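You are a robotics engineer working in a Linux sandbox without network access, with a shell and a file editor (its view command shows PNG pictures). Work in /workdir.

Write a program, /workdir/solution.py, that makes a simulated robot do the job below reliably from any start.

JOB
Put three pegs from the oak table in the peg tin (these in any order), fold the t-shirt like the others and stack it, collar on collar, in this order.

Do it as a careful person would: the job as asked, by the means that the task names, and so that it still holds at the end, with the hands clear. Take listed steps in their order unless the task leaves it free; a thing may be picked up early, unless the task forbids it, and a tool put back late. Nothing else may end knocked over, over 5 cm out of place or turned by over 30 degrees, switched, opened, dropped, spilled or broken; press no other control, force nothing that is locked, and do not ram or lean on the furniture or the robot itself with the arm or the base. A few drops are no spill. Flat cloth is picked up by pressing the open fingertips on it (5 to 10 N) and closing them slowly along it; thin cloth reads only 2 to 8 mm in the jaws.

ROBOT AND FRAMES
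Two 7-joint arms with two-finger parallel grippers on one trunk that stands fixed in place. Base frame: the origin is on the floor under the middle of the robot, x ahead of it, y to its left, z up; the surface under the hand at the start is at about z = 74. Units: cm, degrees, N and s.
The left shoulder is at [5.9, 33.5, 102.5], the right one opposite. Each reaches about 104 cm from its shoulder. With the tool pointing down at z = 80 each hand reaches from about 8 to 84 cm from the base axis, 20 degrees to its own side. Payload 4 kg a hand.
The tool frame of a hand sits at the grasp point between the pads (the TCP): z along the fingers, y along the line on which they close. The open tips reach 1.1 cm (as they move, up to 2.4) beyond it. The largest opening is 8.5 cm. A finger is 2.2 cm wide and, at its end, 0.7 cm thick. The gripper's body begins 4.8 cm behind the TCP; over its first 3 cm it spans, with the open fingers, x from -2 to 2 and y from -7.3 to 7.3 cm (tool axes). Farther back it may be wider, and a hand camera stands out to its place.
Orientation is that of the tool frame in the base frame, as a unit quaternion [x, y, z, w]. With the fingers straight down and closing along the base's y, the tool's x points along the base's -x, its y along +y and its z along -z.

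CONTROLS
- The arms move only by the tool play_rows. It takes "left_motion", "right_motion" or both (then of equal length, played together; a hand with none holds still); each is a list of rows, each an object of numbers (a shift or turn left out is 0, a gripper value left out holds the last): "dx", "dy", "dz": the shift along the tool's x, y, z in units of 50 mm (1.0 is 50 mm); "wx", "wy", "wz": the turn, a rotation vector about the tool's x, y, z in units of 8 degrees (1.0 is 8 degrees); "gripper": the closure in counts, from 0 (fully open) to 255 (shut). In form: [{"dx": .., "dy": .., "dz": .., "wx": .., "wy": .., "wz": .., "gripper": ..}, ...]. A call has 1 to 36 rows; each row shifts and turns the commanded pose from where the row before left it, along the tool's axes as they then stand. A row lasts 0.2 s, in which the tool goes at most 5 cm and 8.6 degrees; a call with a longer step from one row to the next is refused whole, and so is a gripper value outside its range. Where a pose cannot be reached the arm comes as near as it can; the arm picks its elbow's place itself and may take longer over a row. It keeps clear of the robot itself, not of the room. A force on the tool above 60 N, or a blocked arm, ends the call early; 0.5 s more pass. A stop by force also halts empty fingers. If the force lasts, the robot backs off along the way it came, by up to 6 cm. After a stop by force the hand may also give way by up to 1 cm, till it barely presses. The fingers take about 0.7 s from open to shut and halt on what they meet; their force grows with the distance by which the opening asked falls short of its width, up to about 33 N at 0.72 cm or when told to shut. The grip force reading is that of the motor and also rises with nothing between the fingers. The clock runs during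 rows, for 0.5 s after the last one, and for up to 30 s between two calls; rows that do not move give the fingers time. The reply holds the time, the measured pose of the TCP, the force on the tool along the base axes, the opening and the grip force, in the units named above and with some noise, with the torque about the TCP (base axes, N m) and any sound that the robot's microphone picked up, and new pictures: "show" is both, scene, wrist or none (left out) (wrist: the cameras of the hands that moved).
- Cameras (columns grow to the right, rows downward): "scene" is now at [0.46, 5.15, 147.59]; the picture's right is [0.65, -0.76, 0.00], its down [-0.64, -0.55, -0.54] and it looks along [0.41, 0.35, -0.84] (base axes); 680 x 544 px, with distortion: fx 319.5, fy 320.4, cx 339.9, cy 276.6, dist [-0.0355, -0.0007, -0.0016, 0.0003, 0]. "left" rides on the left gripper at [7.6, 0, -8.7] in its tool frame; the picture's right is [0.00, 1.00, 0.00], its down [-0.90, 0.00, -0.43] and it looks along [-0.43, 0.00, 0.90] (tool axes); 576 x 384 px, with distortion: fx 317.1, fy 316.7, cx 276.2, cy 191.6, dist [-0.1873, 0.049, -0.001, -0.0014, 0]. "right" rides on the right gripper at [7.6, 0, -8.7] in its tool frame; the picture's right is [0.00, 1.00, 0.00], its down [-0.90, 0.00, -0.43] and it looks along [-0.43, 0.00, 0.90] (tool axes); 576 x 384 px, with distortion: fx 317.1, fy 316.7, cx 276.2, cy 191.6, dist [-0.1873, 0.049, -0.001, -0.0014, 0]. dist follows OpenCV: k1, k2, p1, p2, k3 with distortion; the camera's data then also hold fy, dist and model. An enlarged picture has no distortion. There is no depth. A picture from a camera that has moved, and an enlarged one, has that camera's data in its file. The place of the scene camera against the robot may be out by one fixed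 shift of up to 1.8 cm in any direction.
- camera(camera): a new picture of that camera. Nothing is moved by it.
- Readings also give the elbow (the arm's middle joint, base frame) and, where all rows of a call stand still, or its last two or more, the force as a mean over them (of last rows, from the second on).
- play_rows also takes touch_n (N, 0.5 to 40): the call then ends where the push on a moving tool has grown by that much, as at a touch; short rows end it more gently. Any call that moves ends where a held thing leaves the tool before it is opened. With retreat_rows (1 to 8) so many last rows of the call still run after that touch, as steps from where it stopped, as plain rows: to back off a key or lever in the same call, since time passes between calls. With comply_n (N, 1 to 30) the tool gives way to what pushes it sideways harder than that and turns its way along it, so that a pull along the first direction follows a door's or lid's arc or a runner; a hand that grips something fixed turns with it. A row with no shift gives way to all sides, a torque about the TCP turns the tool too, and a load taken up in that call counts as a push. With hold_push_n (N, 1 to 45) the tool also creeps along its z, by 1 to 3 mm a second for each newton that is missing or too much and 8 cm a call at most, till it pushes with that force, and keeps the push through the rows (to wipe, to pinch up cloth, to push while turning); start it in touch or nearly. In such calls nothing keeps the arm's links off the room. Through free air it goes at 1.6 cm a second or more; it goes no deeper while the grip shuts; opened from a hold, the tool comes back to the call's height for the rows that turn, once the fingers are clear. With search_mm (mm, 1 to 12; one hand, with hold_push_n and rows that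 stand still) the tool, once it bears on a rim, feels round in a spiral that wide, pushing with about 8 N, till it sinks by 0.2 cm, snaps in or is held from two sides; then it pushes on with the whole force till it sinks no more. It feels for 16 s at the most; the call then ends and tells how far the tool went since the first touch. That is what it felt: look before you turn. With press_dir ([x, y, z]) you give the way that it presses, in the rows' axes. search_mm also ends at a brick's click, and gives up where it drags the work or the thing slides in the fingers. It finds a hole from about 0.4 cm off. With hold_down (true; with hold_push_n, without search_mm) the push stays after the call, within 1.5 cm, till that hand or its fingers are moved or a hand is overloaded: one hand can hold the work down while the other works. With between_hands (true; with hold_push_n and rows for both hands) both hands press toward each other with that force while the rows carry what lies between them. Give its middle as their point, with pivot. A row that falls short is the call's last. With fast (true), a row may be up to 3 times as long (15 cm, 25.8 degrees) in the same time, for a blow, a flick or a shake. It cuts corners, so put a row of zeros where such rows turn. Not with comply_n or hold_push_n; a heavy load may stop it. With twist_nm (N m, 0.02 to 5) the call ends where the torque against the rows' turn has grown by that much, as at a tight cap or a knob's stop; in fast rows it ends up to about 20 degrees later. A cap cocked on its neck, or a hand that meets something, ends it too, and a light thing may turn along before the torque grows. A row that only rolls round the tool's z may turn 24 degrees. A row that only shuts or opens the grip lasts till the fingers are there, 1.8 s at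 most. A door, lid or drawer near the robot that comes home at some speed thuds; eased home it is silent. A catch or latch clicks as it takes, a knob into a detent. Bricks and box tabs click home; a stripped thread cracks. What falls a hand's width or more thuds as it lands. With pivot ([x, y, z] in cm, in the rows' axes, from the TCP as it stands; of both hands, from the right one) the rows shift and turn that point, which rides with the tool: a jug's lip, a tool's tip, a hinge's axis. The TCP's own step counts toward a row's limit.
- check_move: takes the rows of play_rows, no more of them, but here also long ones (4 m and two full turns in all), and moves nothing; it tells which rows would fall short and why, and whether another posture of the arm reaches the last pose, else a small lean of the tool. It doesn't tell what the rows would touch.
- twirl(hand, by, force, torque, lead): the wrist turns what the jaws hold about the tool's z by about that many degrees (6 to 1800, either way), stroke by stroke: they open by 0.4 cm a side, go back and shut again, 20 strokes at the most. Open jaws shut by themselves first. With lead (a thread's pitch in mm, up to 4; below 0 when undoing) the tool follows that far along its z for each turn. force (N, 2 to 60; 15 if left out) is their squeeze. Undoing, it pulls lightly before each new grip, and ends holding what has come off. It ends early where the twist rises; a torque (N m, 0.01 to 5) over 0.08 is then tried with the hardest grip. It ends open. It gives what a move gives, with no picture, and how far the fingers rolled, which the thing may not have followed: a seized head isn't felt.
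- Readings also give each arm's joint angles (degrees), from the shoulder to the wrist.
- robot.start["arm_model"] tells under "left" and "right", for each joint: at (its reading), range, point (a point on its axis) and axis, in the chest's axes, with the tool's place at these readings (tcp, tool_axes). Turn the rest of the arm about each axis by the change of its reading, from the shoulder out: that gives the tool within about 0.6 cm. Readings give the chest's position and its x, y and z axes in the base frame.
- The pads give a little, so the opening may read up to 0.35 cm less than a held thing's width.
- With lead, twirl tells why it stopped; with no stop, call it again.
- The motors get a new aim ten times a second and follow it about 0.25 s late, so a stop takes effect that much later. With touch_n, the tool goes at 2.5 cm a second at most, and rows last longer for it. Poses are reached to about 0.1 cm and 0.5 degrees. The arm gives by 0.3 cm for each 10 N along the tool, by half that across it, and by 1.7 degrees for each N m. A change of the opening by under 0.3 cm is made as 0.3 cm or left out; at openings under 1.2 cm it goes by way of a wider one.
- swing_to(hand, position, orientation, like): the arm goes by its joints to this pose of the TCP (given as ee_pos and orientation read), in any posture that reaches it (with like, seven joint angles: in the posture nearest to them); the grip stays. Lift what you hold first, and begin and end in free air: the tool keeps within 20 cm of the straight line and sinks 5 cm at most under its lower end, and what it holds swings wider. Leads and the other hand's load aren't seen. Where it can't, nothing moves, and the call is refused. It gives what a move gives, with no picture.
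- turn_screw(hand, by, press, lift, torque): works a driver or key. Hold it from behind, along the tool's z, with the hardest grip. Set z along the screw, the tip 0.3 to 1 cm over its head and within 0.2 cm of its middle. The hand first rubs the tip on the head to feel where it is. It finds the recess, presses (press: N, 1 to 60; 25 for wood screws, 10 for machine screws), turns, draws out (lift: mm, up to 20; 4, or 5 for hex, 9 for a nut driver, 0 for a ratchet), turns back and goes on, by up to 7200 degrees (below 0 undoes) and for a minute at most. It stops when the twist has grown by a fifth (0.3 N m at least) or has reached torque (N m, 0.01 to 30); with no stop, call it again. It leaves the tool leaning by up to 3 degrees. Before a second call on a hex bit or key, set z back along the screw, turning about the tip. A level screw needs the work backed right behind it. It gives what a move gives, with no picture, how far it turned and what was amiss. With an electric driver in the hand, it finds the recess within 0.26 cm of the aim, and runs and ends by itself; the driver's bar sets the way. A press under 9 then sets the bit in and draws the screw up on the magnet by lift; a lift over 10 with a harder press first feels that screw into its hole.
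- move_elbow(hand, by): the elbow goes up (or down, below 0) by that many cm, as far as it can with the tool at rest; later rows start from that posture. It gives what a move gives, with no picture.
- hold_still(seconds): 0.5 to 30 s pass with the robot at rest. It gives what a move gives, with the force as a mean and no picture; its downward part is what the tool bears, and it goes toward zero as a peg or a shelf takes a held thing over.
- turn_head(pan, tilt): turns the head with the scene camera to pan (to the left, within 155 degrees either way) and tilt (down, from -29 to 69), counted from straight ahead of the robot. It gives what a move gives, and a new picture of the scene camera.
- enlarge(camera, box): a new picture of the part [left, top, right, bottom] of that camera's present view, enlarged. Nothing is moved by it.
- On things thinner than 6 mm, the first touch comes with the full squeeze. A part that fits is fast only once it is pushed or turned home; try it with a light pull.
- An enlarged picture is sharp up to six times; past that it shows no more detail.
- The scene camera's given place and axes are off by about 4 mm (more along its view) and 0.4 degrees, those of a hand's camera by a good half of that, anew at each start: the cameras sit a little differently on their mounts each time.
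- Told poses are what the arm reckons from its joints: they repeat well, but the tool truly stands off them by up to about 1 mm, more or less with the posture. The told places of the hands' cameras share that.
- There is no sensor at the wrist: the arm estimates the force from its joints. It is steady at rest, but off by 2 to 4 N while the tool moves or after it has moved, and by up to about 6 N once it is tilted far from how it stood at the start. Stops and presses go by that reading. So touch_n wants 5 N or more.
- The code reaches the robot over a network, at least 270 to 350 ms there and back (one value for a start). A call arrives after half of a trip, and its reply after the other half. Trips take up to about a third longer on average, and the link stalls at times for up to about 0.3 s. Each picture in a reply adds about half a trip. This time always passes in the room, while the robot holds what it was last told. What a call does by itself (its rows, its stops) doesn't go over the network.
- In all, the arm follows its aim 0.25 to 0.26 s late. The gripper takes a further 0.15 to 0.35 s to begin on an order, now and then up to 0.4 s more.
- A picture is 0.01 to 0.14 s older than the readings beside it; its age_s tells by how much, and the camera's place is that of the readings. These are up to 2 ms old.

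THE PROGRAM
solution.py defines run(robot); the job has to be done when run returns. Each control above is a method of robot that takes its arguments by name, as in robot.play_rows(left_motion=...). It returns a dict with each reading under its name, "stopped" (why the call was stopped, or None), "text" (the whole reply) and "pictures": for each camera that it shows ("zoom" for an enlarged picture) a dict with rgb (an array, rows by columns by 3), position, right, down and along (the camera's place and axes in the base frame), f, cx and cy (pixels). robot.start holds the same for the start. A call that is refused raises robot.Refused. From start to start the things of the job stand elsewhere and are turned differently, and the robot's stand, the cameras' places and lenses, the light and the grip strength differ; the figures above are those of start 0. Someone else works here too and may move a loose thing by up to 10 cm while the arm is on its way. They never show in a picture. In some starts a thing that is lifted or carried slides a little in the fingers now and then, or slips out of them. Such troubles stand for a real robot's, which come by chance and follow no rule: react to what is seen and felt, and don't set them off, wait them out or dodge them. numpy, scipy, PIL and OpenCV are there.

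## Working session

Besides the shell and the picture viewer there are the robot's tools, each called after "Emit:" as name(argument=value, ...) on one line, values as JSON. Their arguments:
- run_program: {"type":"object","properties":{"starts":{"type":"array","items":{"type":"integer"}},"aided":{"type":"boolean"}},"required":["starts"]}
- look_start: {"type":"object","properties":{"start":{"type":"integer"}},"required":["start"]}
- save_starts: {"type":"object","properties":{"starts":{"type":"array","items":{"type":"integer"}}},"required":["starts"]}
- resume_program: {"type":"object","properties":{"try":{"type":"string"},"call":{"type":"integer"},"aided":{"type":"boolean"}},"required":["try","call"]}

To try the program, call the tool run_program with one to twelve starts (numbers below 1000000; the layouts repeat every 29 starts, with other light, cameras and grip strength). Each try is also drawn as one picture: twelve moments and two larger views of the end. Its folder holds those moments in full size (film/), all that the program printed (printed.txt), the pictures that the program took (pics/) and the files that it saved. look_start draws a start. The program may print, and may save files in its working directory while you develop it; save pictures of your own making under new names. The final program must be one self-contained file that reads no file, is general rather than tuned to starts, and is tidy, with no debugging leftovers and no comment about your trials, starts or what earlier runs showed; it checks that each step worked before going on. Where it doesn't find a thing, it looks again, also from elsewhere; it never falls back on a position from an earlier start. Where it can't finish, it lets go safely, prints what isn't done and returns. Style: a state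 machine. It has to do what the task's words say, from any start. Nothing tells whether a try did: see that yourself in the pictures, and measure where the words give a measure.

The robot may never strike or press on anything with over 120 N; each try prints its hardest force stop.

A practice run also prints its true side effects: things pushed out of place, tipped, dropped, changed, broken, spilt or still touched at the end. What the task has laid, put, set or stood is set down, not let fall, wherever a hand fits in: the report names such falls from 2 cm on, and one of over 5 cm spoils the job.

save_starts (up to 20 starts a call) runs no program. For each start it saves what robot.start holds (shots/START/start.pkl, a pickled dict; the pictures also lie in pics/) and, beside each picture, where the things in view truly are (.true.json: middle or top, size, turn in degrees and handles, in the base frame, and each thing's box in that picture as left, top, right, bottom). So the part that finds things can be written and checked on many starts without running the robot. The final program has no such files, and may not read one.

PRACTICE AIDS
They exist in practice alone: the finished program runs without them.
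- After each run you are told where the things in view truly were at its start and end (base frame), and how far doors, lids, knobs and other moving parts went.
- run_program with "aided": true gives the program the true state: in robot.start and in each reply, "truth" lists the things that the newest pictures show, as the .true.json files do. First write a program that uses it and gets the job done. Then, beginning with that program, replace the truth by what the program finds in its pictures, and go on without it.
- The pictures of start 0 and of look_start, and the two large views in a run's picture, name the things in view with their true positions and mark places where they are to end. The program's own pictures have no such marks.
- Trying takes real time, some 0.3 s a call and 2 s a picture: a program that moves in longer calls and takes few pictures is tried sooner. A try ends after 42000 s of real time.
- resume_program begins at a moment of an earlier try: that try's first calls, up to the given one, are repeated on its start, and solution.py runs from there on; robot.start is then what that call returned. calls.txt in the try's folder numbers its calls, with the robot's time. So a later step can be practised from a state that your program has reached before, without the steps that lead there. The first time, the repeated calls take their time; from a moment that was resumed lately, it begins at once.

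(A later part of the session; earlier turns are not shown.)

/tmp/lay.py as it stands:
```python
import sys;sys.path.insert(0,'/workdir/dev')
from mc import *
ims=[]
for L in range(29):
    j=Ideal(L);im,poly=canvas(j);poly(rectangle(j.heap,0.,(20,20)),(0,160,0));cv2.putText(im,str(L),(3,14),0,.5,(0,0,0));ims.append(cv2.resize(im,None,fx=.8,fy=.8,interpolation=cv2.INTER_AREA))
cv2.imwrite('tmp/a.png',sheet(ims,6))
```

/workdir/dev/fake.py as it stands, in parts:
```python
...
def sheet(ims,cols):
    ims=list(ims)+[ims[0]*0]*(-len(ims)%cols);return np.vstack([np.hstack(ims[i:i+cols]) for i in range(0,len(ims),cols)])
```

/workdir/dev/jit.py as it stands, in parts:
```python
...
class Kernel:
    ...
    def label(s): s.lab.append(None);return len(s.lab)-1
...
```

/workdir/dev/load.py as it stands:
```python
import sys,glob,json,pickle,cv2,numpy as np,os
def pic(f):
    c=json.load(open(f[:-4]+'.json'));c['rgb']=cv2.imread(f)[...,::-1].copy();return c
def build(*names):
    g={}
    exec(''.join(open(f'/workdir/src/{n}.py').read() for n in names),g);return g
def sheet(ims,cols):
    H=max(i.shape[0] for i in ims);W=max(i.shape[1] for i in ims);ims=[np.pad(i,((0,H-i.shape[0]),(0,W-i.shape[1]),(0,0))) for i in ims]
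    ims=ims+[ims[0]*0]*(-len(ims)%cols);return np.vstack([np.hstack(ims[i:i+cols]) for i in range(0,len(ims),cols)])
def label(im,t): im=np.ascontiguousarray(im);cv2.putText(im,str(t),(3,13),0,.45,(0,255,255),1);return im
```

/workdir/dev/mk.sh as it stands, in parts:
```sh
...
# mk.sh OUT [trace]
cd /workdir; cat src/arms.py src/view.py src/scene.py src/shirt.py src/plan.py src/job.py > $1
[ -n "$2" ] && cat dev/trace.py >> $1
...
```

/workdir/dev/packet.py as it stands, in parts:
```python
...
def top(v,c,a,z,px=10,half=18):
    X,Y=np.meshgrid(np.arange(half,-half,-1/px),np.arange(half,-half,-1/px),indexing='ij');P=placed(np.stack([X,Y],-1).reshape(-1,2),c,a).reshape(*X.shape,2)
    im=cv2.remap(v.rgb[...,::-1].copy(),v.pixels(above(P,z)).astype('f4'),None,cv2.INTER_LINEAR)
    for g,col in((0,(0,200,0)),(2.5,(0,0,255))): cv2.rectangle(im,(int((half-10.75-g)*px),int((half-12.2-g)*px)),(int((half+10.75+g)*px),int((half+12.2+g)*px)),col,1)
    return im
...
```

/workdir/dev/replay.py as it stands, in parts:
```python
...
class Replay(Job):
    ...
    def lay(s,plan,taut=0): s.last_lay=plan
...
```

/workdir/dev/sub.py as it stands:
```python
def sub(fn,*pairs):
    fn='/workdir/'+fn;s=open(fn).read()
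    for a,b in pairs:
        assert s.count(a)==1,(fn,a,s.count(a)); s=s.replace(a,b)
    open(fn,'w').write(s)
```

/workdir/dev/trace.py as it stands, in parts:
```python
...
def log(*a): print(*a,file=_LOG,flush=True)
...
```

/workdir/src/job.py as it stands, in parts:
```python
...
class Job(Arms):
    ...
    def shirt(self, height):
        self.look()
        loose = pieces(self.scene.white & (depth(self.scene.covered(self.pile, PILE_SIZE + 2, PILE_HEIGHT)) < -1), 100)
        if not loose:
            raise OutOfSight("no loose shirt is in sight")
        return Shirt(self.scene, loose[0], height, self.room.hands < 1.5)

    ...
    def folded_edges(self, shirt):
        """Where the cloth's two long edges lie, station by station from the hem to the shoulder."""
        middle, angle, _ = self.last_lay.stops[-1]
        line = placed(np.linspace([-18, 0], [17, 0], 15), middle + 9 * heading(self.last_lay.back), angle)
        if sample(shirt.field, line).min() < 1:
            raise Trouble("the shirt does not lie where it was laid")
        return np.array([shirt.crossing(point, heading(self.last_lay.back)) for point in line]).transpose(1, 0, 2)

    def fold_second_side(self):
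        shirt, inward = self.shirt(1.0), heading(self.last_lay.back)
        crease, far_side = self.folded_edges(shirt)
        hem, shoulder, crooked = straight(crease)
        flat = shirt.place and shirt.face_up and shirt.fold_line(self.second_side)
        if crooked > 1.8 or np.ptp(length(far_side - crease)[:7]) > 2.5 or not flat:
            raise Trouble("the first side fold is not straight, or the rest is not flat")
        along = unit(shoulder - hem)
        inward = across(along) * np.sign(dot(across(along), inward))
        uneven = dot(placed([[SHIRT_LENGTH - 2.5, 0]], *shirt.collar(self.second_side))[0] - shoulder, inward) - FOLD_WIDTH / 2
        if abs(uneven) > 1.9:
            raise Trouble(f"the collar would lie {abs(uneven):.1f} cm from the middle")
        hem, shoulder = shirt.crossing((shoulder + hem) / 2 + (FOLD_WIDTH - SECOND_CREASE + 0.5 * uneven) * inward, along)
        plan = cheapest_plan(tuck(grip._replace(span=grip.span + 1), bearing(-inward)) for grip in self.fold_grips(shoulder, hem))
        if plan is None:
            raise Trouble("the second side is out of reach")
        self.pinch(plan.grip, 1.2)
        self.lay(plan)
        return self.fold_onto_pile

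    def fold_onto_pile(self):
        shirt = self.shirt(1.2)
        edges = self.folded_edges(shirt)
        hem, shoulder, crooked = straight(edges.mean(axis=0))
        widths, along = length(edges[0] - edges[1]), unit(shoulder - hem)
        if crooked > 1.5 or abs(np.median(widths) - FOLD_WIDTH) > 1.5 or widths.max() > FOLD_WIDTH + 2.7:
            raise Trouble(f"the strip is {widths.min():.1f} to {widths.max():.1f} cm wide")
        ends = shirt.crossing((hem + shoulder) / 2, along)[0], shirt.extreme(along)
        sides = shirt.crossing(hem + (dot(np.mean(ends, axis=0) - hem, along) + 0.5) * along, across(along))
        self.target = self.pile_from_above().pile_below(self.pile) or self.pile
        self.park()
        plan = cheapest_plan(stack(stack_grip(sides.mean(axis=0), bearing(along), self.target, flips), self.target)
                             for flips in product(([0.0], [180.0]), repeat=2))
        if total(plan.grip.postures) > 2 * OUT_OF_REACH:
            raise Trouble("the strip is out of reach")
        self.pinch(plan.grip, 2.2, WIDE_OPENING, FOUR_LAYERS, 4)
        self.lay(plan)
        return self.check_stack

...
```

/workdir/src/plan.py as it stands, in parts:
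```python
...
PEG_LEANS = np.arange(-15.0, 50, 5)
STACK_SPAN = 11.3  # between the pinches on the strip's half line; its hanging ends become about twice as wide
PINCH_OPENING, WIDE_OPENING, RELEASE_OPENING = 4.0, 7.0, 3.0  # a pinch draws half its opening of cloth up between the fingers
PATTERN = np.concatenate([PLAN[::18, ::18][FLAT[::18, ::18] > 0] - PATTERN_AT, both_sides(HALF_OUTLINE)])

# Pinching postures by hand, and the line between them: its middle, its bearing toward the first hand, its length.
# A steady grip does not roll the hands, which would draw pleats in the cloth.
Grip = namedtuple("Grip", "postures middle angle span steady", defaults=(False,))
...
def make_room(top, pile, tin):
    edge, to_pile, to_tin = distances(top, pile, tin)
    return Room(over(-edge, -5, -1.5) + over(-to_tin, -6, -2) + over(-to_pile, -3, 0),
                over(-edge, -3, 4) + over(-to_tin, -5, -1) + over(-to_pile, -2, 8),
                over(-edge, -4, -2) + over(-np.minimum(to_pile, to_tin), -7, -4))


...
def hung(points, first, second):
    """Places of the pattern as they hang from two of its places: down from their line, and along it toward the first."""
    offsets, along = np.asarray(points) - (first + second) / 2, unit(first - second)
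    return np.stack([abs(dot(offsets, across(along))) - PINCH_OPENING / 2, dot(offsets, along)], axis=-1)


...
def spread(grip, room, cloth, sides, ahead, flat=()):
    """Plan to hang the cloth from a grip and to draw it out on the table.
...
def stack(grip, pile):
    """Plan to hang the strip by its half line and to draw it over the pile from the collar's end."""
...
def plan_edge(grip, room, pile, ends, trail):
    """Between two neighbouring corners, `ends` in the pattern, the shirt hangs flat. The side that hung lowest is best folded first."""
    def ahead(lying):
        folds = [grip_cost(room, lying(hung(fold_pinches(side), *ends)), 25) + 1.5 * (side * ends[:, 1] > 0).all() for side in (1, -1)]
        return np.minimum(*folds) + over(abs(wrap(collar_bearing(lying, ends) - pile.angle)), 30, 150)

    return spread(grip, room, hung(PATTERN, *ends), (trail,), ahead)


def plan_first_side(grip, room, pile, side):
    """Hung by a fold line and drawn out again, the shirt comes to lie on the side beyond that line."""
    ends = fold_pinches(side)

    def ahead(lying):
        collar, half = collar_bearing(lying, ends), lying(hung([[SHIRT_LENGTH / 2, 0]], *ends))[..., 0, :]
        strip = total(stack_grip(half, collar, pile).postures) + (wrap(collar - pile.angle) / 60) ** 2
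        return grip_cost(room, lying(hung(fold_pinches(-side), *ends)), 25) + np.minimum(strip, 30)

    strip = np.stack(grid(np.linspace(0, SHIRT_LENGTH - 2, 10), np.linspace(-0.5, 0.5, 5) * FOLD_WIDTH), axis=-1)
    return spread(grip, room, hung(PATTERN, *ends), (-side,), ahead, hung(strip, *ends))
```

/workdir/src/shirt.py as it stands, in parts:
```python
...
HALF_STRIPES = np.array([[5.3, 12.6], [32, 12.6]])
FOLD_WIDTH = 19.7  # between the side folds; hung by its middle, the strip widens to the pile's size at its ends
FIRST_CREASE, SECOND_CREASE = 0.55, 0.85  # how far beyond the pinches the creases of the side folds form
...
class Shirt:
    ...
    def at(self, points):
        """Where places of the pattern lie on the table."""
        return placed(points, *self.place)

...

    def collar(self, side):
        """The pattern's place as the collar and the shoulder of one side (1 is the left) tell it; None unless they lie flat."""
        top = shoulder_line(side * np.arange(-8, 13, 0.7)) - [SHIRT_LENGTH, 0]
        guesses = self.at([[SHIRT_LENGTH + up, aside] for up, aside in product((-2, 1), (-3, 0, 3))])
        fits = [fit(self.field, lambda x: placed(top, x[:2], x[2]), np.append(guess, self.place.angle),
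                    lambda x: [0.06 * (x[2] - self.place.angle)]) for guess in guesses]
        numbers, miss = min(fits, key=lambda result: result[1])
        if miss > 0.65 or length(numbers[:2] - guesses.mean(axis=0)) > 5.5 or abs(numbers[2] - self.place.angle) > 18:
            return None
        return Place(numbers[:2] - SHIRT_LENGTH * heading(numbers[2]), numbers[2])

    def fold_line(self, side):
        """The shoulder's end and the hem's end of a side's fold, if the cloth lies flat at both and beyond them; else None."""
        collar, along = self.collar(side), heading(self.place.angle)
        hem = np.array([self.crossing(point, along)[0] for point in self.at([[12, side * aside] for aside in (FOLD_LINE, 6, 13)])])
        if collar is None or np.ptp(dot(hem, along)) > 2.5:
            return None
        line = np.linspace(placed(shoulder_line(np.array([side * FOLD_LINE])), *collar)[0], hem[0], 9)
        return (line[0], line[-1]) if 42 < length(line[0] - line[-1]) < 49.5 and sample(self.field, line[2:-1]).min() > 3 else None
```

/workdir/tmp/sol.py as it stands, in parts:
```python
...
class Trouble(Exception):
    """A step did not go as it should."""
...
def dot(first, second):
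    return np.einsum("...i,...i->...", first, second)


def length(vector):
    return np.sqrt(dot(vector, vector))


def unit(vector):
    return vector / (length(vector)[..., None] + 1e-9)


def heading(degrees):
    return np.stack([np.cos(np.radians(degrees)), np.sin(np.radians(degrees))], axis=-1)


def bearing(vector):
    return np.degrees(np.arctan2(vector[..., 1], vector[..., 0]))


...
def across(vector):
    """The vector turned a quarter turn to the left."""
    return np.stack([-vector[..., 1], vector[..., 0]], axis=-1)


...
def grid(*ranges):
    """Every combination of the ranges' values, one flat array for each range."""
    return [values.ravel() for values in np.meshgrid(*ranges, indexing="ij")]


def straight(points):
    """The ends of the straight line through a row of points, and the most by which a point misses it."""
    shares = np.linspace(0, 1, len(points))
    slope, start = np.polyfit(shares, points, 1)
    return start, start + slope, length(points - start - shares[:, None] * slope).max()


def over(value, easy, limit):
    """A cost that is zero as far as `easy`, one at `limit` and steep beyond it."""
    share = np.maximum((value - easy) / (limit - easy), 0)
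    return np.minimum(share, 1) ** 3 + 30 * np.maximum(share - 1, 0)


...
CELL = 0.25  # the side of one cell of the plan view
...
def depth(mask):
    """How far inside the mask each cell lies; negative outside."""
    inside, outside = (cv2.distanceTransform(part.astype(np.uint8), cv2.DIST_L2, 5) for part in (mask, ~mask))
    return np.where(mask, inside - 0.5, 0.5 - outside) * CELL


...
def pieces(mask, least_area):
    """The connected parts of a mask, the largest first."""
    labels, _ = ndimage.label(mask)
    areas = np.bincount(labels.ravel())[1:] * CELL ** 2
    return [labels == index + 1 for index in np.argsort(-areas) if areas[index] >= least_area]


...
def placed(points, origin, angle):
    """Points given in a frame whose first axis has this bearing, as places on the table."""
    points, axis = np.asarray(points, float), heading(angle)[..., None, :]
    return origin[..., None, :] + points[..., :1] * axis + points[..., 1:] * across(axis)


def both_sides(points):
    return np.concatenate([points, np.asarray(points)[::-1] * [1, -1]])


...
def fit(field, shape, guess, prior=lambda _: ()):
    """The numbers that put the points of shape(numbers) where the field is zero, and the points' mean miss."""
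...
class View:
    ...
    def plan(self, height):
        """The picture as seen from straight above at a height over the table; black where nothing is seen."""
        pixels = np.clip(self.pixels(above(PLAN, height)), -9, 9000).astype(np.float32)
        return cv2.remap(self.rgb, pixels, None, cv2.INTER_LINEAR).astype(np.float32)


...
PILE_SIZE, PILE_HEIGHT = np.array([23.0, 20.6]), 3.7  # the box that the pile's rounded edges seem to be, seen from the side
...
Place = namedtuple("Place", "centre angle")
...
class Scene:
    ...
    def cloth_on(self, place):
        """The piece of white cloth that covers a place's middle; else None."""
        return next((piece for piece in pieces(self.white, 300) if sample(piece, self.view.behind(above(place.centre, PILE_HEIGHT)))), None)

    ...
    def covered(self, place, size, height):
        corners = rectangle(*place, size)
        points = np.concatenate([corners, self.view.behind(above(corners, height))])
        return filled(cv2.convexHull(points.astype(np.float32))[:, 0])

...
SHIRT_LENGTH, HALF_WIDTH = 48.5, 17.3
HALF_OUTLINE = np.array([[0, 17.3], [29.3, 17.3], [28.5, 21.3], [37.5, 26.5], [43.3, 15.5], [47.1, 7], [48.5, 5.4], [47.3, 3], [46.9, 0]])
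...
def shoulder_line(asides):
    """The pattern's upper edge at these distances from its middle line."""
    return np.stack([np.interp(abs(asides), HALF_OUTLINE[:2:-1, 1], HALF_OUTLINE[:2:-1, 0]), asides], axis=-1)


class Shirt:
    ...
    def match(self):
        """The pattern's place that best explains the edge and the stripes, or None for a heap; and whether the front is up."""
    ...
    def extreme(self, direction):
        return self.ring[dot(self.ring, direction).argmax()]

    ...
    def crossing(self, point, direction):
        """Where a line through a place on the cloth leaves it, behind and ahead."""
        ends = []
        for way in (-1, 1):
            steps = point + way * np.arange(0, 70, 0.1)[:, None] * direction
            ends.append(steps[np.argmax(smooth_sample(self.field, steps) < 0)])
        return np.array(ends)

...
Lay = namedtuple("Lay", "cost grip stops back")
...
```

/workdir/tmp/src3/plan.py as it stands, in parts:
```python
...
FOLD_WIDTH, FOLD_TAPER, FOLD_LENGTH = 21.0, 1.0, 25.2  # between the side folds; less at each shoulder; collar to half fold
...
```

```bash
cd /workdir && cat dev/mc.py; cat dev/seq.py; cat dev/seq2.py
```

```text
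"""mc.py N LAYOUTS: the planner on an ideal shirt."""
import sys,os,types,time;sys.path.insert(0,'/workdir/dev')
from load import build,sheet,label
from fake import TABLES,HIDDEN
from lay import things
globals().update(build('arms','view','scene','shirt','plan','job'))
def shape(mask,free,place=None,up=True):
    s=Shirt.__new__(Shirt);s.mask=mask;s.free=free;s.field=depth(mask);s.ring=outline(mask);s.centre=PLAN[mask].mean(0);s.face_up=up;s.place=place;s.shade=0*s.field;return s
FULL=both_sides(HALF_OUTLINE)
def layout(L):
    T=things(L);g=lambda n:[t for t in T if t['name']==n];hid=HIDDEN.get(L,{})
    pile=hid.get('pile') or (g('folded white t-shirt')[0]['centre'][:2],g('folded white t-shirt')[0]['yaw'])
    tin=hid.get('tin') or (g('peg tin')[0]['centre'][:2],g('peg tin')[0]['yaw']);x,y=TABLES[L]
    return np.array([x+36,y-50.]),Place(np.array(pile[0],float),pile[1]+90.),Place(np.array(tin[0],float),tin[1]),np.array(g('white t-shirt')[0]['centre'][:2])
class Ideal(Job):
    def __init__(s,L):
        Job.__init__(s,types.SimpleNamespace(start={}));s.table,s.pile,s.tin,s.heap=layout(L);s.scene=types.SimpleNamespace(top=filled(rectangle(s.table,0.,TABLE_SIZE)));s.out=[];s.polys=[];s.pegs_in=3
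        if os.environ.get('NOTIN'): s.tin=Place(np.array([110.,-80]),0.)
        s.room=make_room(s.scene.top,s.pile,s.tin)
    def shirt(s,h): return s.cur
    def park(s): pass
    def pile_from_above(s): return types.SimpleNamespace(pile_below=lambda p:p)
    def pinch(s,grip,*a): s.g=total(grip.postures)
    def hang_and_lay(s,plan,taut=None): s.lay(plan)
    def lay(s,plan,taut=None):
        s.last_lay=plan;w=max(total(station(plan.grip,*st)) for st in plan.stops[:-2]);e=total(station(plan.grip,*plan.stops[-1],trailing(plan.back)))
        s.out.append(f'{s.kind}{float(plan.cost):.0f}'+(f'(!{max(w,e):.0f})' if max(w,e)>3 else ''))
    def put(s,poly,place=None,up=True):
        s.polys.append(poly);m=filled(poly)&(depth(s.scene.top)>-3.5)&(depth(filled(rectangle(*s.pile,PILE_SIZE+2)))<-1);s.cur=shape(pieces(m,100)[0],s.room.hands<1.5,place,up)
    def lying(s,rs,noise):
        p=s.last_lay;t=rs.randn()*noise*1.5;return partial(laid,p.stops[-1][0]+rs.randn(2)*noise*.7,p.stops[-1][1]+t,p.back+t)
def pose(ly,ends,pts=None):
    a,b=ly(hung(np.array([[0.,0],[48,0]]),*ends));return Place(a,bearing(b-a))
def trial(L,seed):
    j=Ideal(L);rs=np.random.RandomState(seed+100*L);G=globals();seen={}
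    def spy(grip,room,pile,ends,trail,f=Job.lay_by_edge.__globals__['plan_edge']):
        p=f(grip,room,pile,ends,trail);seen[id(p.grip)]=ends;return p
    g=Job.lay_by_edge.__globals__;old=g['plan_edge'];g['plan_edge']=spy
    try:
        a=rs.uniform(0,360);j.put(placed([[13,1],[13,-1],[3,-9],[-7,-7],[-9,3],[0,9]],j.heap,a));j.kind='end';j.lay_by_end(j.cur)
        j.put(j.lying(rs,2)(both_sides([[-1,2],[18,7],[36,11],[50,5]])))
        for i in range(3):
            j.kind='pair'
            if j.lay_by_pair(j.cur): break
            j.kind='end';j.lay_by_end(j.cur);j.put(j.lying(rs,2)(both_sides([[-1,2],[18,7],[36,11],[50,5]])))
        ly=j.lying(rs,1.5);k=rs.choice([-1,1])
        if rs.rand()<.5: ends=np.array([[33,24.],[33,-24]]);P=both_sides([[0,17.3],[26,17.3],[27,22],[33,26.5],[35,25]])
        else: ends=np.array([[36.5,24],[1.7,-15.6]])[::k];P=np.array([[0,-17.3],[3,-13],[36,26],[37.5,26.5],[43.3,15.5],[48,5],[48,-5],[43.3,-15.5],[37.5,-26.5],[28.5,-21.3],[29.3,-17.3]])
        if len(P)==10: pl=pose(ly,ends)
        else:
            a,b,c=ly(hung(np.array([[10.,-15],[45,-15],[45,0]]),*ends));an=bearing(b-a);m=np.sign(dot(across(b-a),c-b));P=P*[1,m];pl=Place(a-placed([[10,-15*m]],np.zeros(2),an)[0],an)
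        j.put(placed(P,*pl),pl,rs.rand()<.5);state=j.unfold;r='FAIL steps'
        for i in range(9):
            j.kind={'unfold':'u','fold_second_side':'second','fold_onto_pile':'stack'}[state.__name__];n=len(j.out)
            try: nxt=state()
            except Trouble as e: j.out.append(f'[{e}]'[:32]);state=j.unfold;continue
            if nxt==j.check_stack: r=f"ok {len([o for o in j.out if o[0]!='['])} turn {wrap(j.last_lay.grip.angle-90-j.pile.angle):.0f}";break
            p=j.last_lay
            if nxt==j.fold_second_side:
                k=-j.second_side;j.out[-1]='first'+j.out[-1][1:];a,b=j.lying(rs,.8)(hung(np.array([[0.,0],[48,0]]),*fold_pinches(k)));pl=Place(a,bearing(b-a))
                j.put(placed(np.array([[0,10.0],[45.9,9.8],*HALF_OUTLINE[5:],*(HALF_OUTLINE[::-1]*[1,-1])])*[1,k],*pl),pl)
            elif nxt==j.fold_onto_pile: j.put(placed(both_sides([[0,9.8],[45.9,9.7],*HALF_OUTLINE[5:]]),*pl),pl)
            elif id(p.grip) in seen:
                ends=seen[id(p.grip)];j.out[-1]=('side' if ends[0,1]*ends[1,1]>0 else 'hem' if ends[0,0]<5 else 'top')+j.out[-1][1:]
                a,b=j.lying(rs,1.5)(hung(np.array([[5.,0],[30,0]]),*ends));pl=Place(a-5*unit(b-a),bearing(b-a));j.put(placed(FULL,*pl),pl)
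            else: r='FAIL lost';break
            state=nxt
    except Trouble as e: r='FAIL '+str(e)
    g['plan_edge']=old
    return j,f"{L} {r} | "+' '.join(j.out)
def canvas(j):
    im=np.full((230,330,3),255,'u1');P=lambda p:np.stack([(90-np.asarray(p)[...,1])*2,(115-np.asarray(p)[...,0])*2],-1).round().astype('i4')
    def poly(p,c,t=1): cv2.polylines(im,[P(p)],True,c,t)
    poly(rectangle(j.table,0.,TABLE_SIZE),(0,90,160));poly(rectangle(*j.pile,PILE_SIZE),(0,0,0));poly(rectangle(*j.tin,TIN_SIZE),(255,0,0));poly([j.pile.centre,j.pile.centre+12*heading(j.pile.angle)],(0,0,0))
    for h in HANDS: cv2.circle(im,P(SHOULDER[h][:2]).tolist(),4,(0,0,255),-1)
    return im,poly
def one(a):
    t=time.process_time();j,r=trial(*a);im,poly=canvas(j)
    for p,c in zip(j.polys[-3:],((200,200,200),(0,160,0),(0,0,255))): poly(p,c)
    cv2.putText(im,r[:16],(3,14),0,.5,(0,0,0));print(r,f'{time.process_time()-t:.0f}s',flush=True);return cv2.resize(im,None,fx=.8,fy=.8,interpolation=cv2.INTER_AREA)
if __name__=='__main__':
    from multiprocessing import Pool
    cv2.imwrite('tmp/a.png',sheet(Pool(2).map(one,[(L,s) for L in map(int,sys.argv[2:]) for s in range(int(sys.argv[1]))],1),6))
"""seq.py N0 N1 RUNS: top views of the whole-table pictures of runs once the pegs are done, one row a run."""
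from load import *
import re,os
def top(s,px,box,z=74.5):
    c=s['pictures']['zoom'];x0,x1,y0,y1=box;o=c['position']+s.get('job',{}).get('correction',0)
    X,Y=np.meshgrid(np.arange(x1,x0,-1/px),np.arange(y1,y0,-1/px),indexing='ij');P=np.stack([X,Y,X*0+z],-1)-o;w=P@c['along']
    im=cv2.remap(c['rgb'][...,::-1].copy(),(c['cx']+c['f']*(P@c['right'])/w).astype('f4'),(c['cy']+c['f']*(P@c['down'])/w).astype('f4'),cv2.INTER_AREA)
    for t in s.get('truth',[]):
        if t['name']=='white t-shirt':
            for k,p in zip('1234n',t['own_corners']+[t['neck']]): cv2.putText(im,k,(int((y1-p[1])*px)-4,int((x1-p[0])*px)+4),0,.4,(0,0,255),1)
    return im
def looks(d):
    L=open(d+'/log.txt').read();out=[];new=False
    for l in L.split('\n'):
        if l.startswith('== lay ('): new=True
        m=re.match(r'#(\d+) enlarge',l)
        if m and new:
            s=pickle.load(open(f'{d}/st{int(m[1]):03d}.pkl','rb'))
            if s['left_ee_pos'][1]>70 and s['right_ee_pos'][1]<-70: out.append((int(m[1]),s));new=False
    return out
def row(d,n0,n1,px=float(os.environ.get('PX',2.8))):
    ims=[]
    for n,s in looks(d)[n0:n1]:
        x,y=s['job']['table'];ims.append(label(top(s,px,(x-38,x+32,y-eval(os.environ.get('R','24')),y+52)),f"{d.split('start')[1]} #{n}"))
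    H,W=ims[0].shape[:2];ims=[cv2.resize(i,(W,H)) for i in ims]
    return ims+[ims[0]*0]*(n1-n0-len(ims))
if __name__=='__main__':
    n0,n1=int(sys.argv[1]),int(sys.argv[2]);cv2.imwrite('tmp/a.png',sheet(sum((row(d,n0,n1) for d in sys.argv[3:]),[]),n1-n0))
"""seq2.py RUN: all top views of one run, five a row."""
from seq import *
ims=row(sys.argv[1],0,len(looks(sys.argv[1])),3.6)
cv2.imwrite('tmp/a.png',sheet(ims,5))
```

```bash
cd /workdir && export OMP_NUM_THREADS=1 OPENBLAS_NUM_THREADS=1; mkdir -p old9 && cp src/*.py old9/ && cat dev/replay.py dev/packet.py && python3 - <<'E'
import sys;sys.path.insert(0,'dev')
from sub import sub
sub('src/plan.py',("STACK_SPAN = 11.3  # between the pinches on the strip's half line; its hanging ends become about twice as wide",
 "STACK_SPAN = 9.8  # between the pinches on the strip's half line; the farther apart, the more its hanging ends widen"),
 ("over(-to_tin, -6, -2) + over(-to_pile, -3, 0),","over(-to_tin, -6, -2) + over(-to_pile, -6, -1),"))
sub('src/shirt.py',("42 < length(line[0] - line[-1]) < 49.5","43.7 < length(line[0] - line[-1]) < 49.5"))
sub('src/job.py',("""        loose = pieces(self.scene.white & (depth(self.scene.covered(self.pile, PILE_SIZE + 2, PILE_HEIGHT)) < -1), 100)
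""","""        pile, piece = depth(self.scene.covered(self.pile, PILE_SIZE + 2, PILE_HEIGHT)) > -1, self.scene.cloth_on(self.pile)
        loose = pieces(self.scene.white & ~(pile if piece is None else pile & piece), 100)
"""))
E
python3 dev/mc.py 1 $(seq 0 28) > tmp/mc_a.txt; sort -n tmp/mc_a.txt
```

```text
"""replay: a Job at a recorded look, with the moves left out."""
import sys,types;sys.path.insert(0,'/workdir/dev')
from load import *
G=build('arms','view','scene','shirt','plan','job');globals().update(G)
class Replay(Job):
    def __init__(s,f):
        st=pickle.load(open(f,'rb'));Job.__init__(s,types.SimpleNamespace(start=st));j=st['job']
        s.table,s.correction,s.tin,s.pile=j['table'],j['correction'],Place(*j['tin']),Place(*j['pile']);s.pegs_in=3;s.st=st
    def park(s): pass
    def zoom(s,*a): return View(s.st['pictures']['zoom'],s.correction)
    def pinch(s,grip,*a): pass
    def lay(s,plan,taut=0): s.last_lay=plan
def gap(postures):
    P=[]
    for hand,p in postures.items():
        e,w=arm_joints(hand,p.tip,p.pointing);P.append(np.stack([a+(b-a)*t for a,b in((SHOULDER[hand],e),(e,w),(w,p.tip-9*p.pointing)) for t in(0,.25,.5,.75)]))
    return length(P[0][:,None]-P[1]).min()
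def tell(plan):
    print('cost',round(float(plan.cost),1),list(plan.grip.postures),'grip',plan.grip.middle.round(),round(float(plan.grip.angle)),'end',plan.stops[-1][0].round(),round(float(plan.stops[-1][1])),'back',round(float(plan.back)))
    for s in plan.stops:
        st=station(plan.grip,*s);print('  ',[(h[0],p.tip.round().tolist(),round(float(p.cost),1)) for h,p in st.items()],len(st)>1 and round(gap(st),1))
"""packet.py RUNS: the finished packet from above in the true pile's frame (lines: pile, and 2.5 cm round it)."""
from load import *
import re
globals().update(build('arms','view'))
from lay import things
from fake import HIDDEN
def pile(L):
    t=[t for t in things(L) if t['name']=='folded white t-shirt'];p=HIDDEN.get(L,{}).get('pile') or (t[0]['centre'][:2],t[0]['yaw']);return np.array(p[0],float),p[1]+90.
def top(v,c,a,z,px=10,half=18):
    X,Y=np.meshgrid(np.arange(half,-half,-1/px),np.arange(half,-half,-1/px),indexing='ij');P=placed(np.stack([X,Y],-1).reshape(-1,2),c,a).reshape(*X.shape,2)
    im=cv2.remap(v.rgb[...,::-1].copy(),v.pixels(above(P,z)).astype('f4'),None,cv2.INTER_LINEAR)
    for g,col in((0,(0,200,0)),(2.5,(0,0,255))): cv2.rectangle(im,(int((half-10.75-g)*px),int((half-12.2-g)*px)),(int((half+10.75+g)*px),int((half+12.2+g)*px)),col,1)
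    return im
if __name__=='__main__':
    ims=[]
    for d in sys.argv[1:]:
        c,a=pile(int(d.split('start')[1])%29);F=sorted(glob.glob(d+'/st*.pkl'));S=[pickle.load(open(f,'rb')) for f in F[-4:]]
        s=pickle.load(open(F[4],'rb'));cor=S[-1]['job']['correction'];ims.append(label(top(View(list(s['pictures'].values())[0],cor),c,a,3.9),'before'))
        for s in (S[0],S[2],S[3]):
            k,p=list(s['pictures'].items())[0];ims.append(label(top(View(p,cor if k in('zoom','scene') else 0.),c,a,5.6),d[-11:]+k))
    cv2.imwrite('tmp/a.png',sheet(ims,4))
0 ok 6 turn -67 | end0 pair2 side2 first7 second2 stack6 3s
1 ok 6 turn -21 | end0 pair1 side1 first2 second1 stack13(!4) 3s
2 ok 6 turn 72 | end0 pair0 side1 first4 second1 stack8 3s
3 ok 6 turn 4 | end0 pair1 side1 first3 second1 stack5 3s
4 ok 6 turn -84 | end0 pair1 side3 first5 second1 stack7 3s
5 ok 6 turn 30 | end0 pair2 side2 first4 second0 stack4 3s
6 ok 6 turn -107 | end0 pair3 side4 first7 second2 stack7 4s
7 ok 6 turn -83 | end0 pair1 side2 first4 second0 stack5 3s
8 ok 6 turn 16 | end0 pair1 side2 first3 second0 stack5 3s
9 ok 6 turn -2 | end0 pair1 side1 first2 second1 stack6 3s
10 ok 6 turn -75 | end0 pair1 side4 first4 second1 stack5 3s
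11 ok 6 turn 18 | end0 pair2 side1 first3 second1 stack4 3s
12 ok 6 turn 12 | end0 pair0 side1 first3 second0 stack5 3s
13 ok 6 turn -5 | end0 pair1 side1 first3 second1 stack5 4s
14 ok 6 turn 7 | end0 pair1 side2 first2 second1 stack4 3s
15 ok 6 turn -72 | end0 pair1 side3 first4 second0 stack5 4s
16 ok 6 turn -74 | end0 pair0 side1 first3 second0 stack5 3s
17 ok 7 turn -72 | end0 pair1 side2 side1 first4 second0 stack5 4s
18 ok 6 turn -36 | end0 pair0 side1 first3 second1 stack5 3s
19 ok 6 turn 38 | end0 pair0 side1 first3 second0 stack5 4s
20 ok 6 turn 3 | end0 pair0 side1 first3 second1 stack4 3s
21 ok 6 turn -32 | end0 pair1 side1 first3 second1 stack4 4s
22 ok 6 turn 1 | end0 pair3 side2 first4 second2 stack5 3s
23 ok 7 turn -16 | end1 pair9(!4) hem7 side5 first11(!3) second9(!6) stack5 4s
24 ok 6 turn -7 | end0 pair1 side2 first3 second1 stack4 3s
25 ok 6 turn -67 | end0 pair0 side1 first3 second1 stack6 3s
26 ok 6 turn -66 | end0 pair2 side2 first5 second1 stack6 3s
27 ok 6 turn -12 | end0 pair1 side1 first2 second1 stack5 4s
28 ok 6 turn 0 | end0 pair1 side2 first3 second1 stack5 4s
```

```bash
cd /workdir && export OMP_NUM_THREADS=1 OPENBLAS_NUM_THREADS=1; python3 - <<'E'
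import sys;sys.path.insert(0,'dev')
from sub import sub
sub('src/plan.py',("""both_sides(HALF_OUTLINE)])

# Pinching""","""both_sides(HALF_OUTLINE)])
STRIP = np.stack(grid(np.linspace(0, SHIRT_LENGTH - 2, 10), np.linspace(-0.5, 0.5, 5) * FOLD_WIDTH), axis=-1)  # between the side folds

# Pinching"""),
("(trail,), ahead)","(trail,), ahead, hung(STRIP, *ends))"),
("""    strip = np.stack(grid(np.linspace(0, SHIRT_LENGTH - 2, 10), np.linspace(-0.5, 0.5, 5) * FOLD_WIDTH), axis=-1)
    return spread(grip, room, hung(PATTERN, *ends), (-side,), ahead, hung(strip, *ends))""",
"""    return spread(grip, room, hung(PATTERN, *ends), (-side,), ahead, hung(STRIP, *ends))"""))
E
python3 dev/mc.py 1 $(seq 0 28) > tmp/mc_b.txt; sort -n tmp/mc_b.txt; NOTIN=1 python3 dev/mc.py 2 6 22 23
```

```text
0 ok 6 turn -56 | end0 pair2 side3 first6 second1 stack5 3s
1 ok 6 turn -21 | end0 pair1 side1 first2 second1 stack13(!4) 3s
2 ok 6 turn 72 | end0 pair0 side1 first4 second1 stack8 3s
3 ok 6 turn 4 | end0 pair1 side1 first3 second1 stack5 3s
4 ok 6 turn -89 | end0 pair1 side3 first5 second1 stack7 3s
5 ok 6 turn 28 | end0 pair2 side2 first4 second1 stack4 4s
6 ok 6 turn -107 | end0 pair3 side4 first7 second2 stack7 4s
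7 ok 6 turn -83 | end0 pair1 side2 first4 second0 stack5 4s
8 ok 6 turn 16 | end0 pair1 side2 first3 second0 stack5 4s
9 ok 6 turn -2 | end0 pair1 side1 first3 second1 stack6 3s
10 ok 6 turn -74 | end0 pair1 side4 first4 second1 stack5 4s
11 ok 6 turn 23 | end0 pair2 side2 first3 second1 stack4 3s
12 ok 6 turn 12 | end0 pair0 side1 first3 second0 stack5 3s
13 ok 6 turn -4 | end0 pair1 side1 first3 second1 stack5 4s
14 ok 6 turn 7 | end0 pair1 side2 first2 second1 stack4 3s
15 ok 6 turn -74 | end0 pair1 side3 first4 second0 stack5 3s
16 ok 6 turn -74 | end0 pair0 side1 first3 second0 stack5 3s
17 ok 6 turn -70 | end0 pair1 side2 first4 second0 stack5 3s
18 ok 6 turn -36 | end0 pair0 side1 first3 second1 stack5 4s
19 ok 6 turn 38 | end0 pair0 side1 first3 second0 stack5 4s
20 ok 6 turn -12 | end0 pair0 side2 first4 second1 stack5 4s
21 ok 6 turn -33 | end0 pair1 side1 first3 second1 stack4 4s
22 ok 6 turn 1 | end0 pair3 side4 first4 second1 stack5 3s
23 ok 7 turn -11 | end1 pair9(!4) hem7 side8(!3) first11 second12(!9) stack6 5s
24 ok 6 turn -7 | end0 pair1 side2 first3 second1 stack4 3s
25 ok 6 turn -67 | end0 pair0 side1 first3 second1 stack6 4s
26 ok 6 turn -66 | end0 pair2 side2 first5 second1 stack6 3s
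27 ok 6 turn -12 | end0 pair1 side1 first2 second1 stack5 4s
28 ok 6 turn 0 | end0 pair1 side2 first3 second1 stack5 4s
6 ok 6 turn -111 | end0 pair1 side2 first6 second1 stack8 4s
6 ok 7 turn -14 | end0 pair1 side4 first3 [the first side fold is not stra first3 second1 stack5 5s
22 ok 6 turn 12 | end0 pair1 side1 first3 second1 stack4 4s
22 ok 6 turn -85 | end0 pair1 side2 first4 second1 stack6 4s
23 ok 6 turn -86 | end0 pair1 side3 first4 second1 stack5 3s
23 ok 6 turn -82 | end0 pair1 side2 first4 second1 stack5 3s
```

```bash
cd /workdir && export OMP_NUM_THREADS=1 OPENBLAS_NUM_THREADS=1; cat > dev/strips.py <<'E'
"""strips.py RUNS: the collar's place on the finished strip, as fitted and true."""
import sys,re,ast;sys.path.insert(0,'/workdir/dev')
from replay import *
from packet import top
ims=[]
for d in sys.argv[1:]:
    if not os.path.exists(d+'/log.txt'): continue
    state=None;lay=None
    for l in open(d+'/log.txt'):
        if l.startswith('== lay ('): lay=ast.literal_eval(l[7:])
        if l.startswith('== fold_onto_pile'): state=1
        m=re.match(r'#(\d+) enlarge',l)
        if m and state:
            state=None
            try:
                j=Replay(f'{d}/st{int(m[1]):03d}.pkl');sh=j.shirt(1.2);j.last_lay=Lay(0,None,[(np.array(lay[3][0]),lay[3][1],1)],lay[5]);E=j.folded_edges(sh)
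            except Exception as e: print(d,e);continue
            hem,sho,cr=straight(E.mean(axis=0));al=unit(sho-hem);w=length(E[0]-E[1])
            W=[t for t in j.st.get('truth',[]) if t['name']=='white t-shirt'];n=np.array(W[0]['neck'][:2]) if W else np.full(2,np.nan)
            tp=shoulder_line(np.arange(-7.7,7.8,0.7))-[SHIRT_LENGTH,0];end=hem+dot(sh.extreme(al)-hem,al)*al
            fits=[fit(sh.field,lambda x:placed(tp,x[:2],x[2]),np.append(end+a*across(al),bearing(al)),lambda x:[0.06*(x[2]-bearing(al))]) for a in(-2.5,0,2.5)]
            num,miss=min(fits,key=lambda r:r[1]);c=placed([[-2.5,0]],num[:2],num[2])[0]
            print(d[5:],m[1],'true %.1f'%dot(n-hem,across(al)),'fit %.1f'%dot(c-hem,across(al)),'miss %.2f'%miss,'turn %.0f'%(num[2]-bearing(al)),'len %.1f'%length(sh.crossing((hem+sho)/2,al)[0]-end),'w',w[[0,7,-1]].round(1))
            im=top(j.scene.view,end-8*al,bearing(al),1.2,px=6,half=17);ims.append(label(im,d[5:]))
cv2.imwrite('tmp/a.png',sheet(ims,7))
E
python3 dev/strips.py runs/015* runs/016* runs/019* runs/020*
```

```text
016_start30 132 true -0.6 fit -0.7 miss 0.11 turn 7 len 48.7 w [19.9 19.7 19.4]
016_start35 149 true 0.2 fit -0.7 miss 0.13 turn -2 len 48.2 w [20.8 20.3 20. ]
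016_start39 120 true 1.9 fit 1.8 miss 0.26 turn 2 len 48.3 w [19.  19.  20.2]
016_start51 109 true -1.0 fit 1.9 miss 0.39 turn -9 len 48.9 w [20.6 20.6 20.2]
016_start70 141 true -1.6 fit -0.3 miss 0.39 turn -5 len 48.8 w [21.6 22.4 21.4]
016_start70 175 true -1.2 fit -0.8 miss 0.26 turn 2 len 48.4 w [20.7 20.2 20.4]
019_start117 209 true 0.5 fit 1.2 miss 0.19 turn -4 len 48.3 w [19.1 19.3 20.3]
019_start120 149 true 0.3 fit 0.1 miss 0.30 turn -0 len 49.2 w [19.4 20.4 19.9]
019_start122 155 true -0.7 fit -0.7 miss 0.21 turn -3 len 48.2 w [20.  17.9 18.3]
019_start126 140 true 3.0 fit 2.3 miss 0.11 turn 4 len 47.7 w [19.8 19.7 20.8]
019_start130 110 true 1.5 fit 0.4 miss 0.32 turn 9 len 49.5 w [19.3 19.3 19.3]
020_start146 140 true -0.6 fit -1.3 miss 0.26 turn 7 len 48.8 w [21.  20.7 19.6]
020_start147 110 true -0.6 fit 0.1 miss 0.18 turn 1 len 47.8 w [20.2 20.5 20.5]
020_start150 109 true 3.1 fit 2.3 miss 0.13 turn 6 len 48.5 w [19.5 19.1 19.2]
020_start151 132 true 0.1 fit 0.5 miss 0.14 turn -0 len 48.0 w [19.9 19.7 20.5]
020_start154 129 true -0.1 fit 0.7 miss 0.22 turn 2 len 47.7 w [20.  19.6 18.8]
020_start163 123 true -0.5 fit -0.2 miss 0.08 turn 2 len 48.6 w [18.9 19.1 19.3]
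020_start167 141 true 0.7 fit 0.3 miss 0.07 turn 0 len 48.8 w [18.9 19.4 19.4]
```

View /workdir/tmp/a.png

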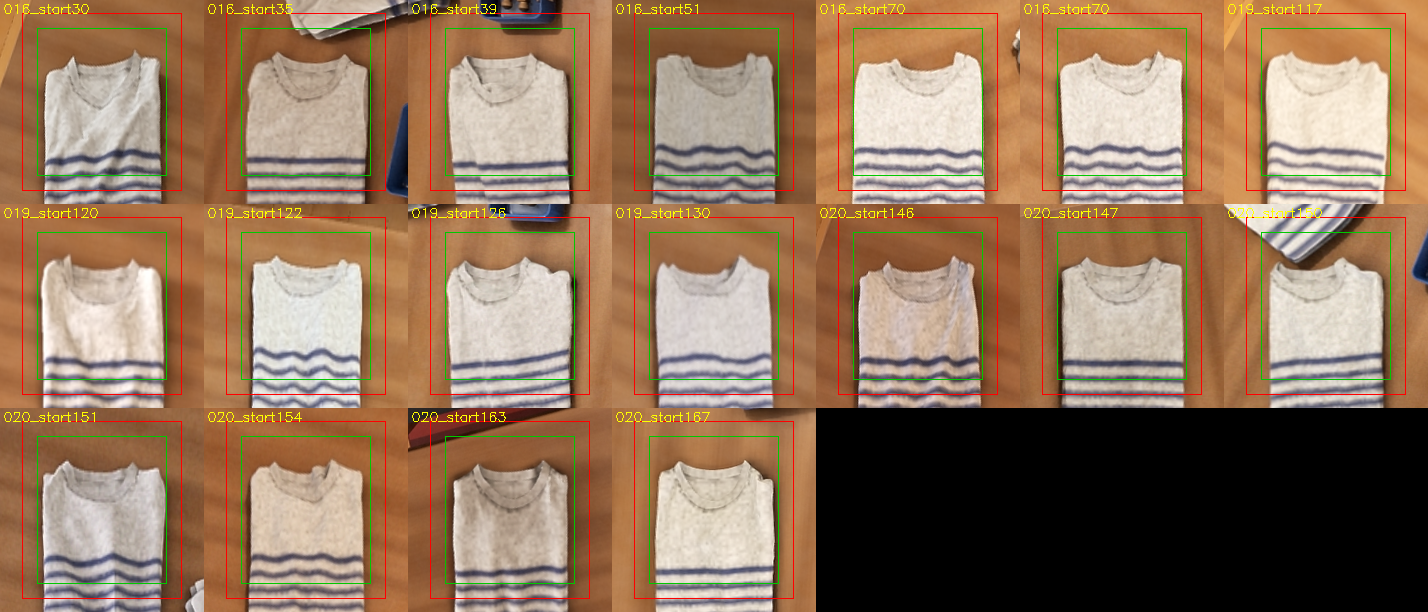

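```bash
cd /workdir && export OMP_NUM_THREADS=1 OPENBLAS_NUM_THREADS=1; python3 - <<'E'
import sys;sys.path.insert(0,'dev')
from sub import sub
sub('src/shirt.py',('''    def collar(self, side):
        """The pattern's place as the collar and the shoulder of one side (1 is the left) tell it; None unless they lie flat."""
        top = shoulder_line(side * np.arange(-8, 13, 0.7)) - [SHIRT_LENGTH, 0]
        guesses = self.at([[SHIRT_LENGTH + up, aside] for up, aside in product((-2, 1), (-3, 0, 3))])
        fits = [fit(self.field, lambda x: placed(top, x[:2], x[2]), np.append(guess, self.place.angle),
                    lambda x: [0.06 * (x[2] - self.place.angle)]) for guess in guesses]
        numbers, miss = min(fits, key=lambda result: result[1])
        if miss > 0.65 or length(numbers[:2] - guesses.mean(axis=0)) > 5.5 or abs(numbers[2] - self.place.angle) > 18:
            return None
        return Place(numbers[:2] - SHIRT_LENGTH * heading(numbers[2]), numbers[2])
''','''    def fit_top(self, asides, expected):
        """The pattern's place as this stretch of its upper edge tells it; None unless that lies flat and about where it is expected."""
        top = shoulder_line(asides) - [SHIRT_LENGTH, 0]
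        guesses = placed([[SHIRT_LENGTH + up, aside] for up, aside in product((-2, 1), (-3, 0, 3))], *expected)
        fits = [fit(self.field, lambda x: placed(top, x[:2], x[2]), np.append(guess, expected.angle),
                    lambda x: [0.06 * (x[2] - expected.angle)]) for guess in guesses]
        numbers, miss = min(fits, key=lambda result: result[1])
        if miss > 0.65 or length(numbers[:2] - guesses.mean(axis=0)) > 5.5 or abs(numbers[2] - expected.angle) > 18:
            return None
        return Place(numbers[:2] - SHIRT_LENGTH * heading(numbers[2]), numbers[2])

    def collar(self, side):
        """The pattern's place as the collar and the shoulder of one side (1 is the left) tell it."""
        return self.fit_top(side * np.arange(-8, 13, 0.7), self.place)
'''),
("FOLD_WIDTH = 19.7","NECK = np.array([[46.0, 0.0]])\nFOLD_WIDTH = 19.7"))
sub('src/job.py',("placed([[SHIRT_LENGTH - 2.5, 0]], *shirt.collar(self.second_side))","placed(NECK, *shirt.collar(self.second_side))"),
("""        ends = shirt.crossing((hem + shoulder) / 2, along)[0], shirt.extreme(along)
        sides = shirt.crossing(hem + (dot(np.mean(ends, axis=0) - hem, along) + 0.5) * along, across(along))
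""","""        hem = shirt.crossing((hem + shoulder) / 2, along)[0]
        collar = shirt.fit_top(np.arange(-7.7, 7.8, 0.7), Place(hem, bearing(along)))
        if collar is None or abs(dot(placed(NECK, *collar)[0] - hem, across(along))) > 1.6:
            raise Trouble("the collar is not in the middle of the strip")
        sides = shirt.crossing(hem + (dot(shirt.extreme(along) - hem, along) / 2 + 0.5) * along, across(along))
"""))
E
cat > dev/strips2.py <<'E'
import sys,re,ast;sys.path.insert(0,'/workdir/dev')
from replay import *
for d in sys.argv[1:]:
    if not os.path.exists(d+'/log.txt'): continue
    state=None;lay=None
    for l in open(d+'/log.txt'):
        if l.startswith('== lay ('): lay=ast.literal_eval(l[7:])
        if l.startswith('== fold_onto_pile'): state=1
        m=re.match(r'#(\d+) enlarge',l)
        if m and state:
            state=None
            j=Replay(f'{d}/st{int(m[1]):03d}.pkl');j.last_lay=Lay(0,None,[(np.array(lay[3][0]),lay[3][1],1)],lay[5])
            j.pile_from_above=lambda:types.SimpleNamespace(pile_below=lambda p:p)
            try: j.fold_onto_pile();r='ok %.1f'%j.last_lay.cost
            except Trouble as e: r=e
            sc=j.scene;p=j.pile;marks=sc.stripes&sc.covered(p,PILE_SIZE,PILE_HEIGHT)
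            print(d[5:],r,'stripe area',marks.sum()*CELL**2)
E
python3 dev/strips2.py runs/016* runs/019* runs/020*
```

```text
016_start30 ok 10.9 stripe area 65.5625
016_start35 ok 8.2 stripe area 54.125
016_start39 the collar is not in the middle of the strip stripe area 53.8125
016_start51 the collar is not in the middle of the strip stripe area 52.375
016_start70 the strip is 21.4 to 22.4 cm wide stripe area 32.625
016_start70 ok 4.3 stripe area 31.5625
019_start117 ok 12.7 stripe area 11.1875
019_start120 ok 4.3 stripe area 53.6875
019_start122 the strip is 17.8 to 20.0 cm wide stripe area 52.6875
019_start126 the collar is not in the middle of the strip stripe area 57.75
019_start130 ok 4.3 stripe area 55.25
020_start146 ok 12.9 stripe area 75.1875
020_start147 ok 8.3 stripe area 59.4375
020_start150 the collar is not in the middle of the strip stripe area 54.8125
020_start151 ok 4.7 stripe area 65.75
020_start154 ok 5.5 stripe area 37.625
020_start163 ok 4.6 stripe area 36.75
020_start167 ok 5.5 stripe area 57.3125
```

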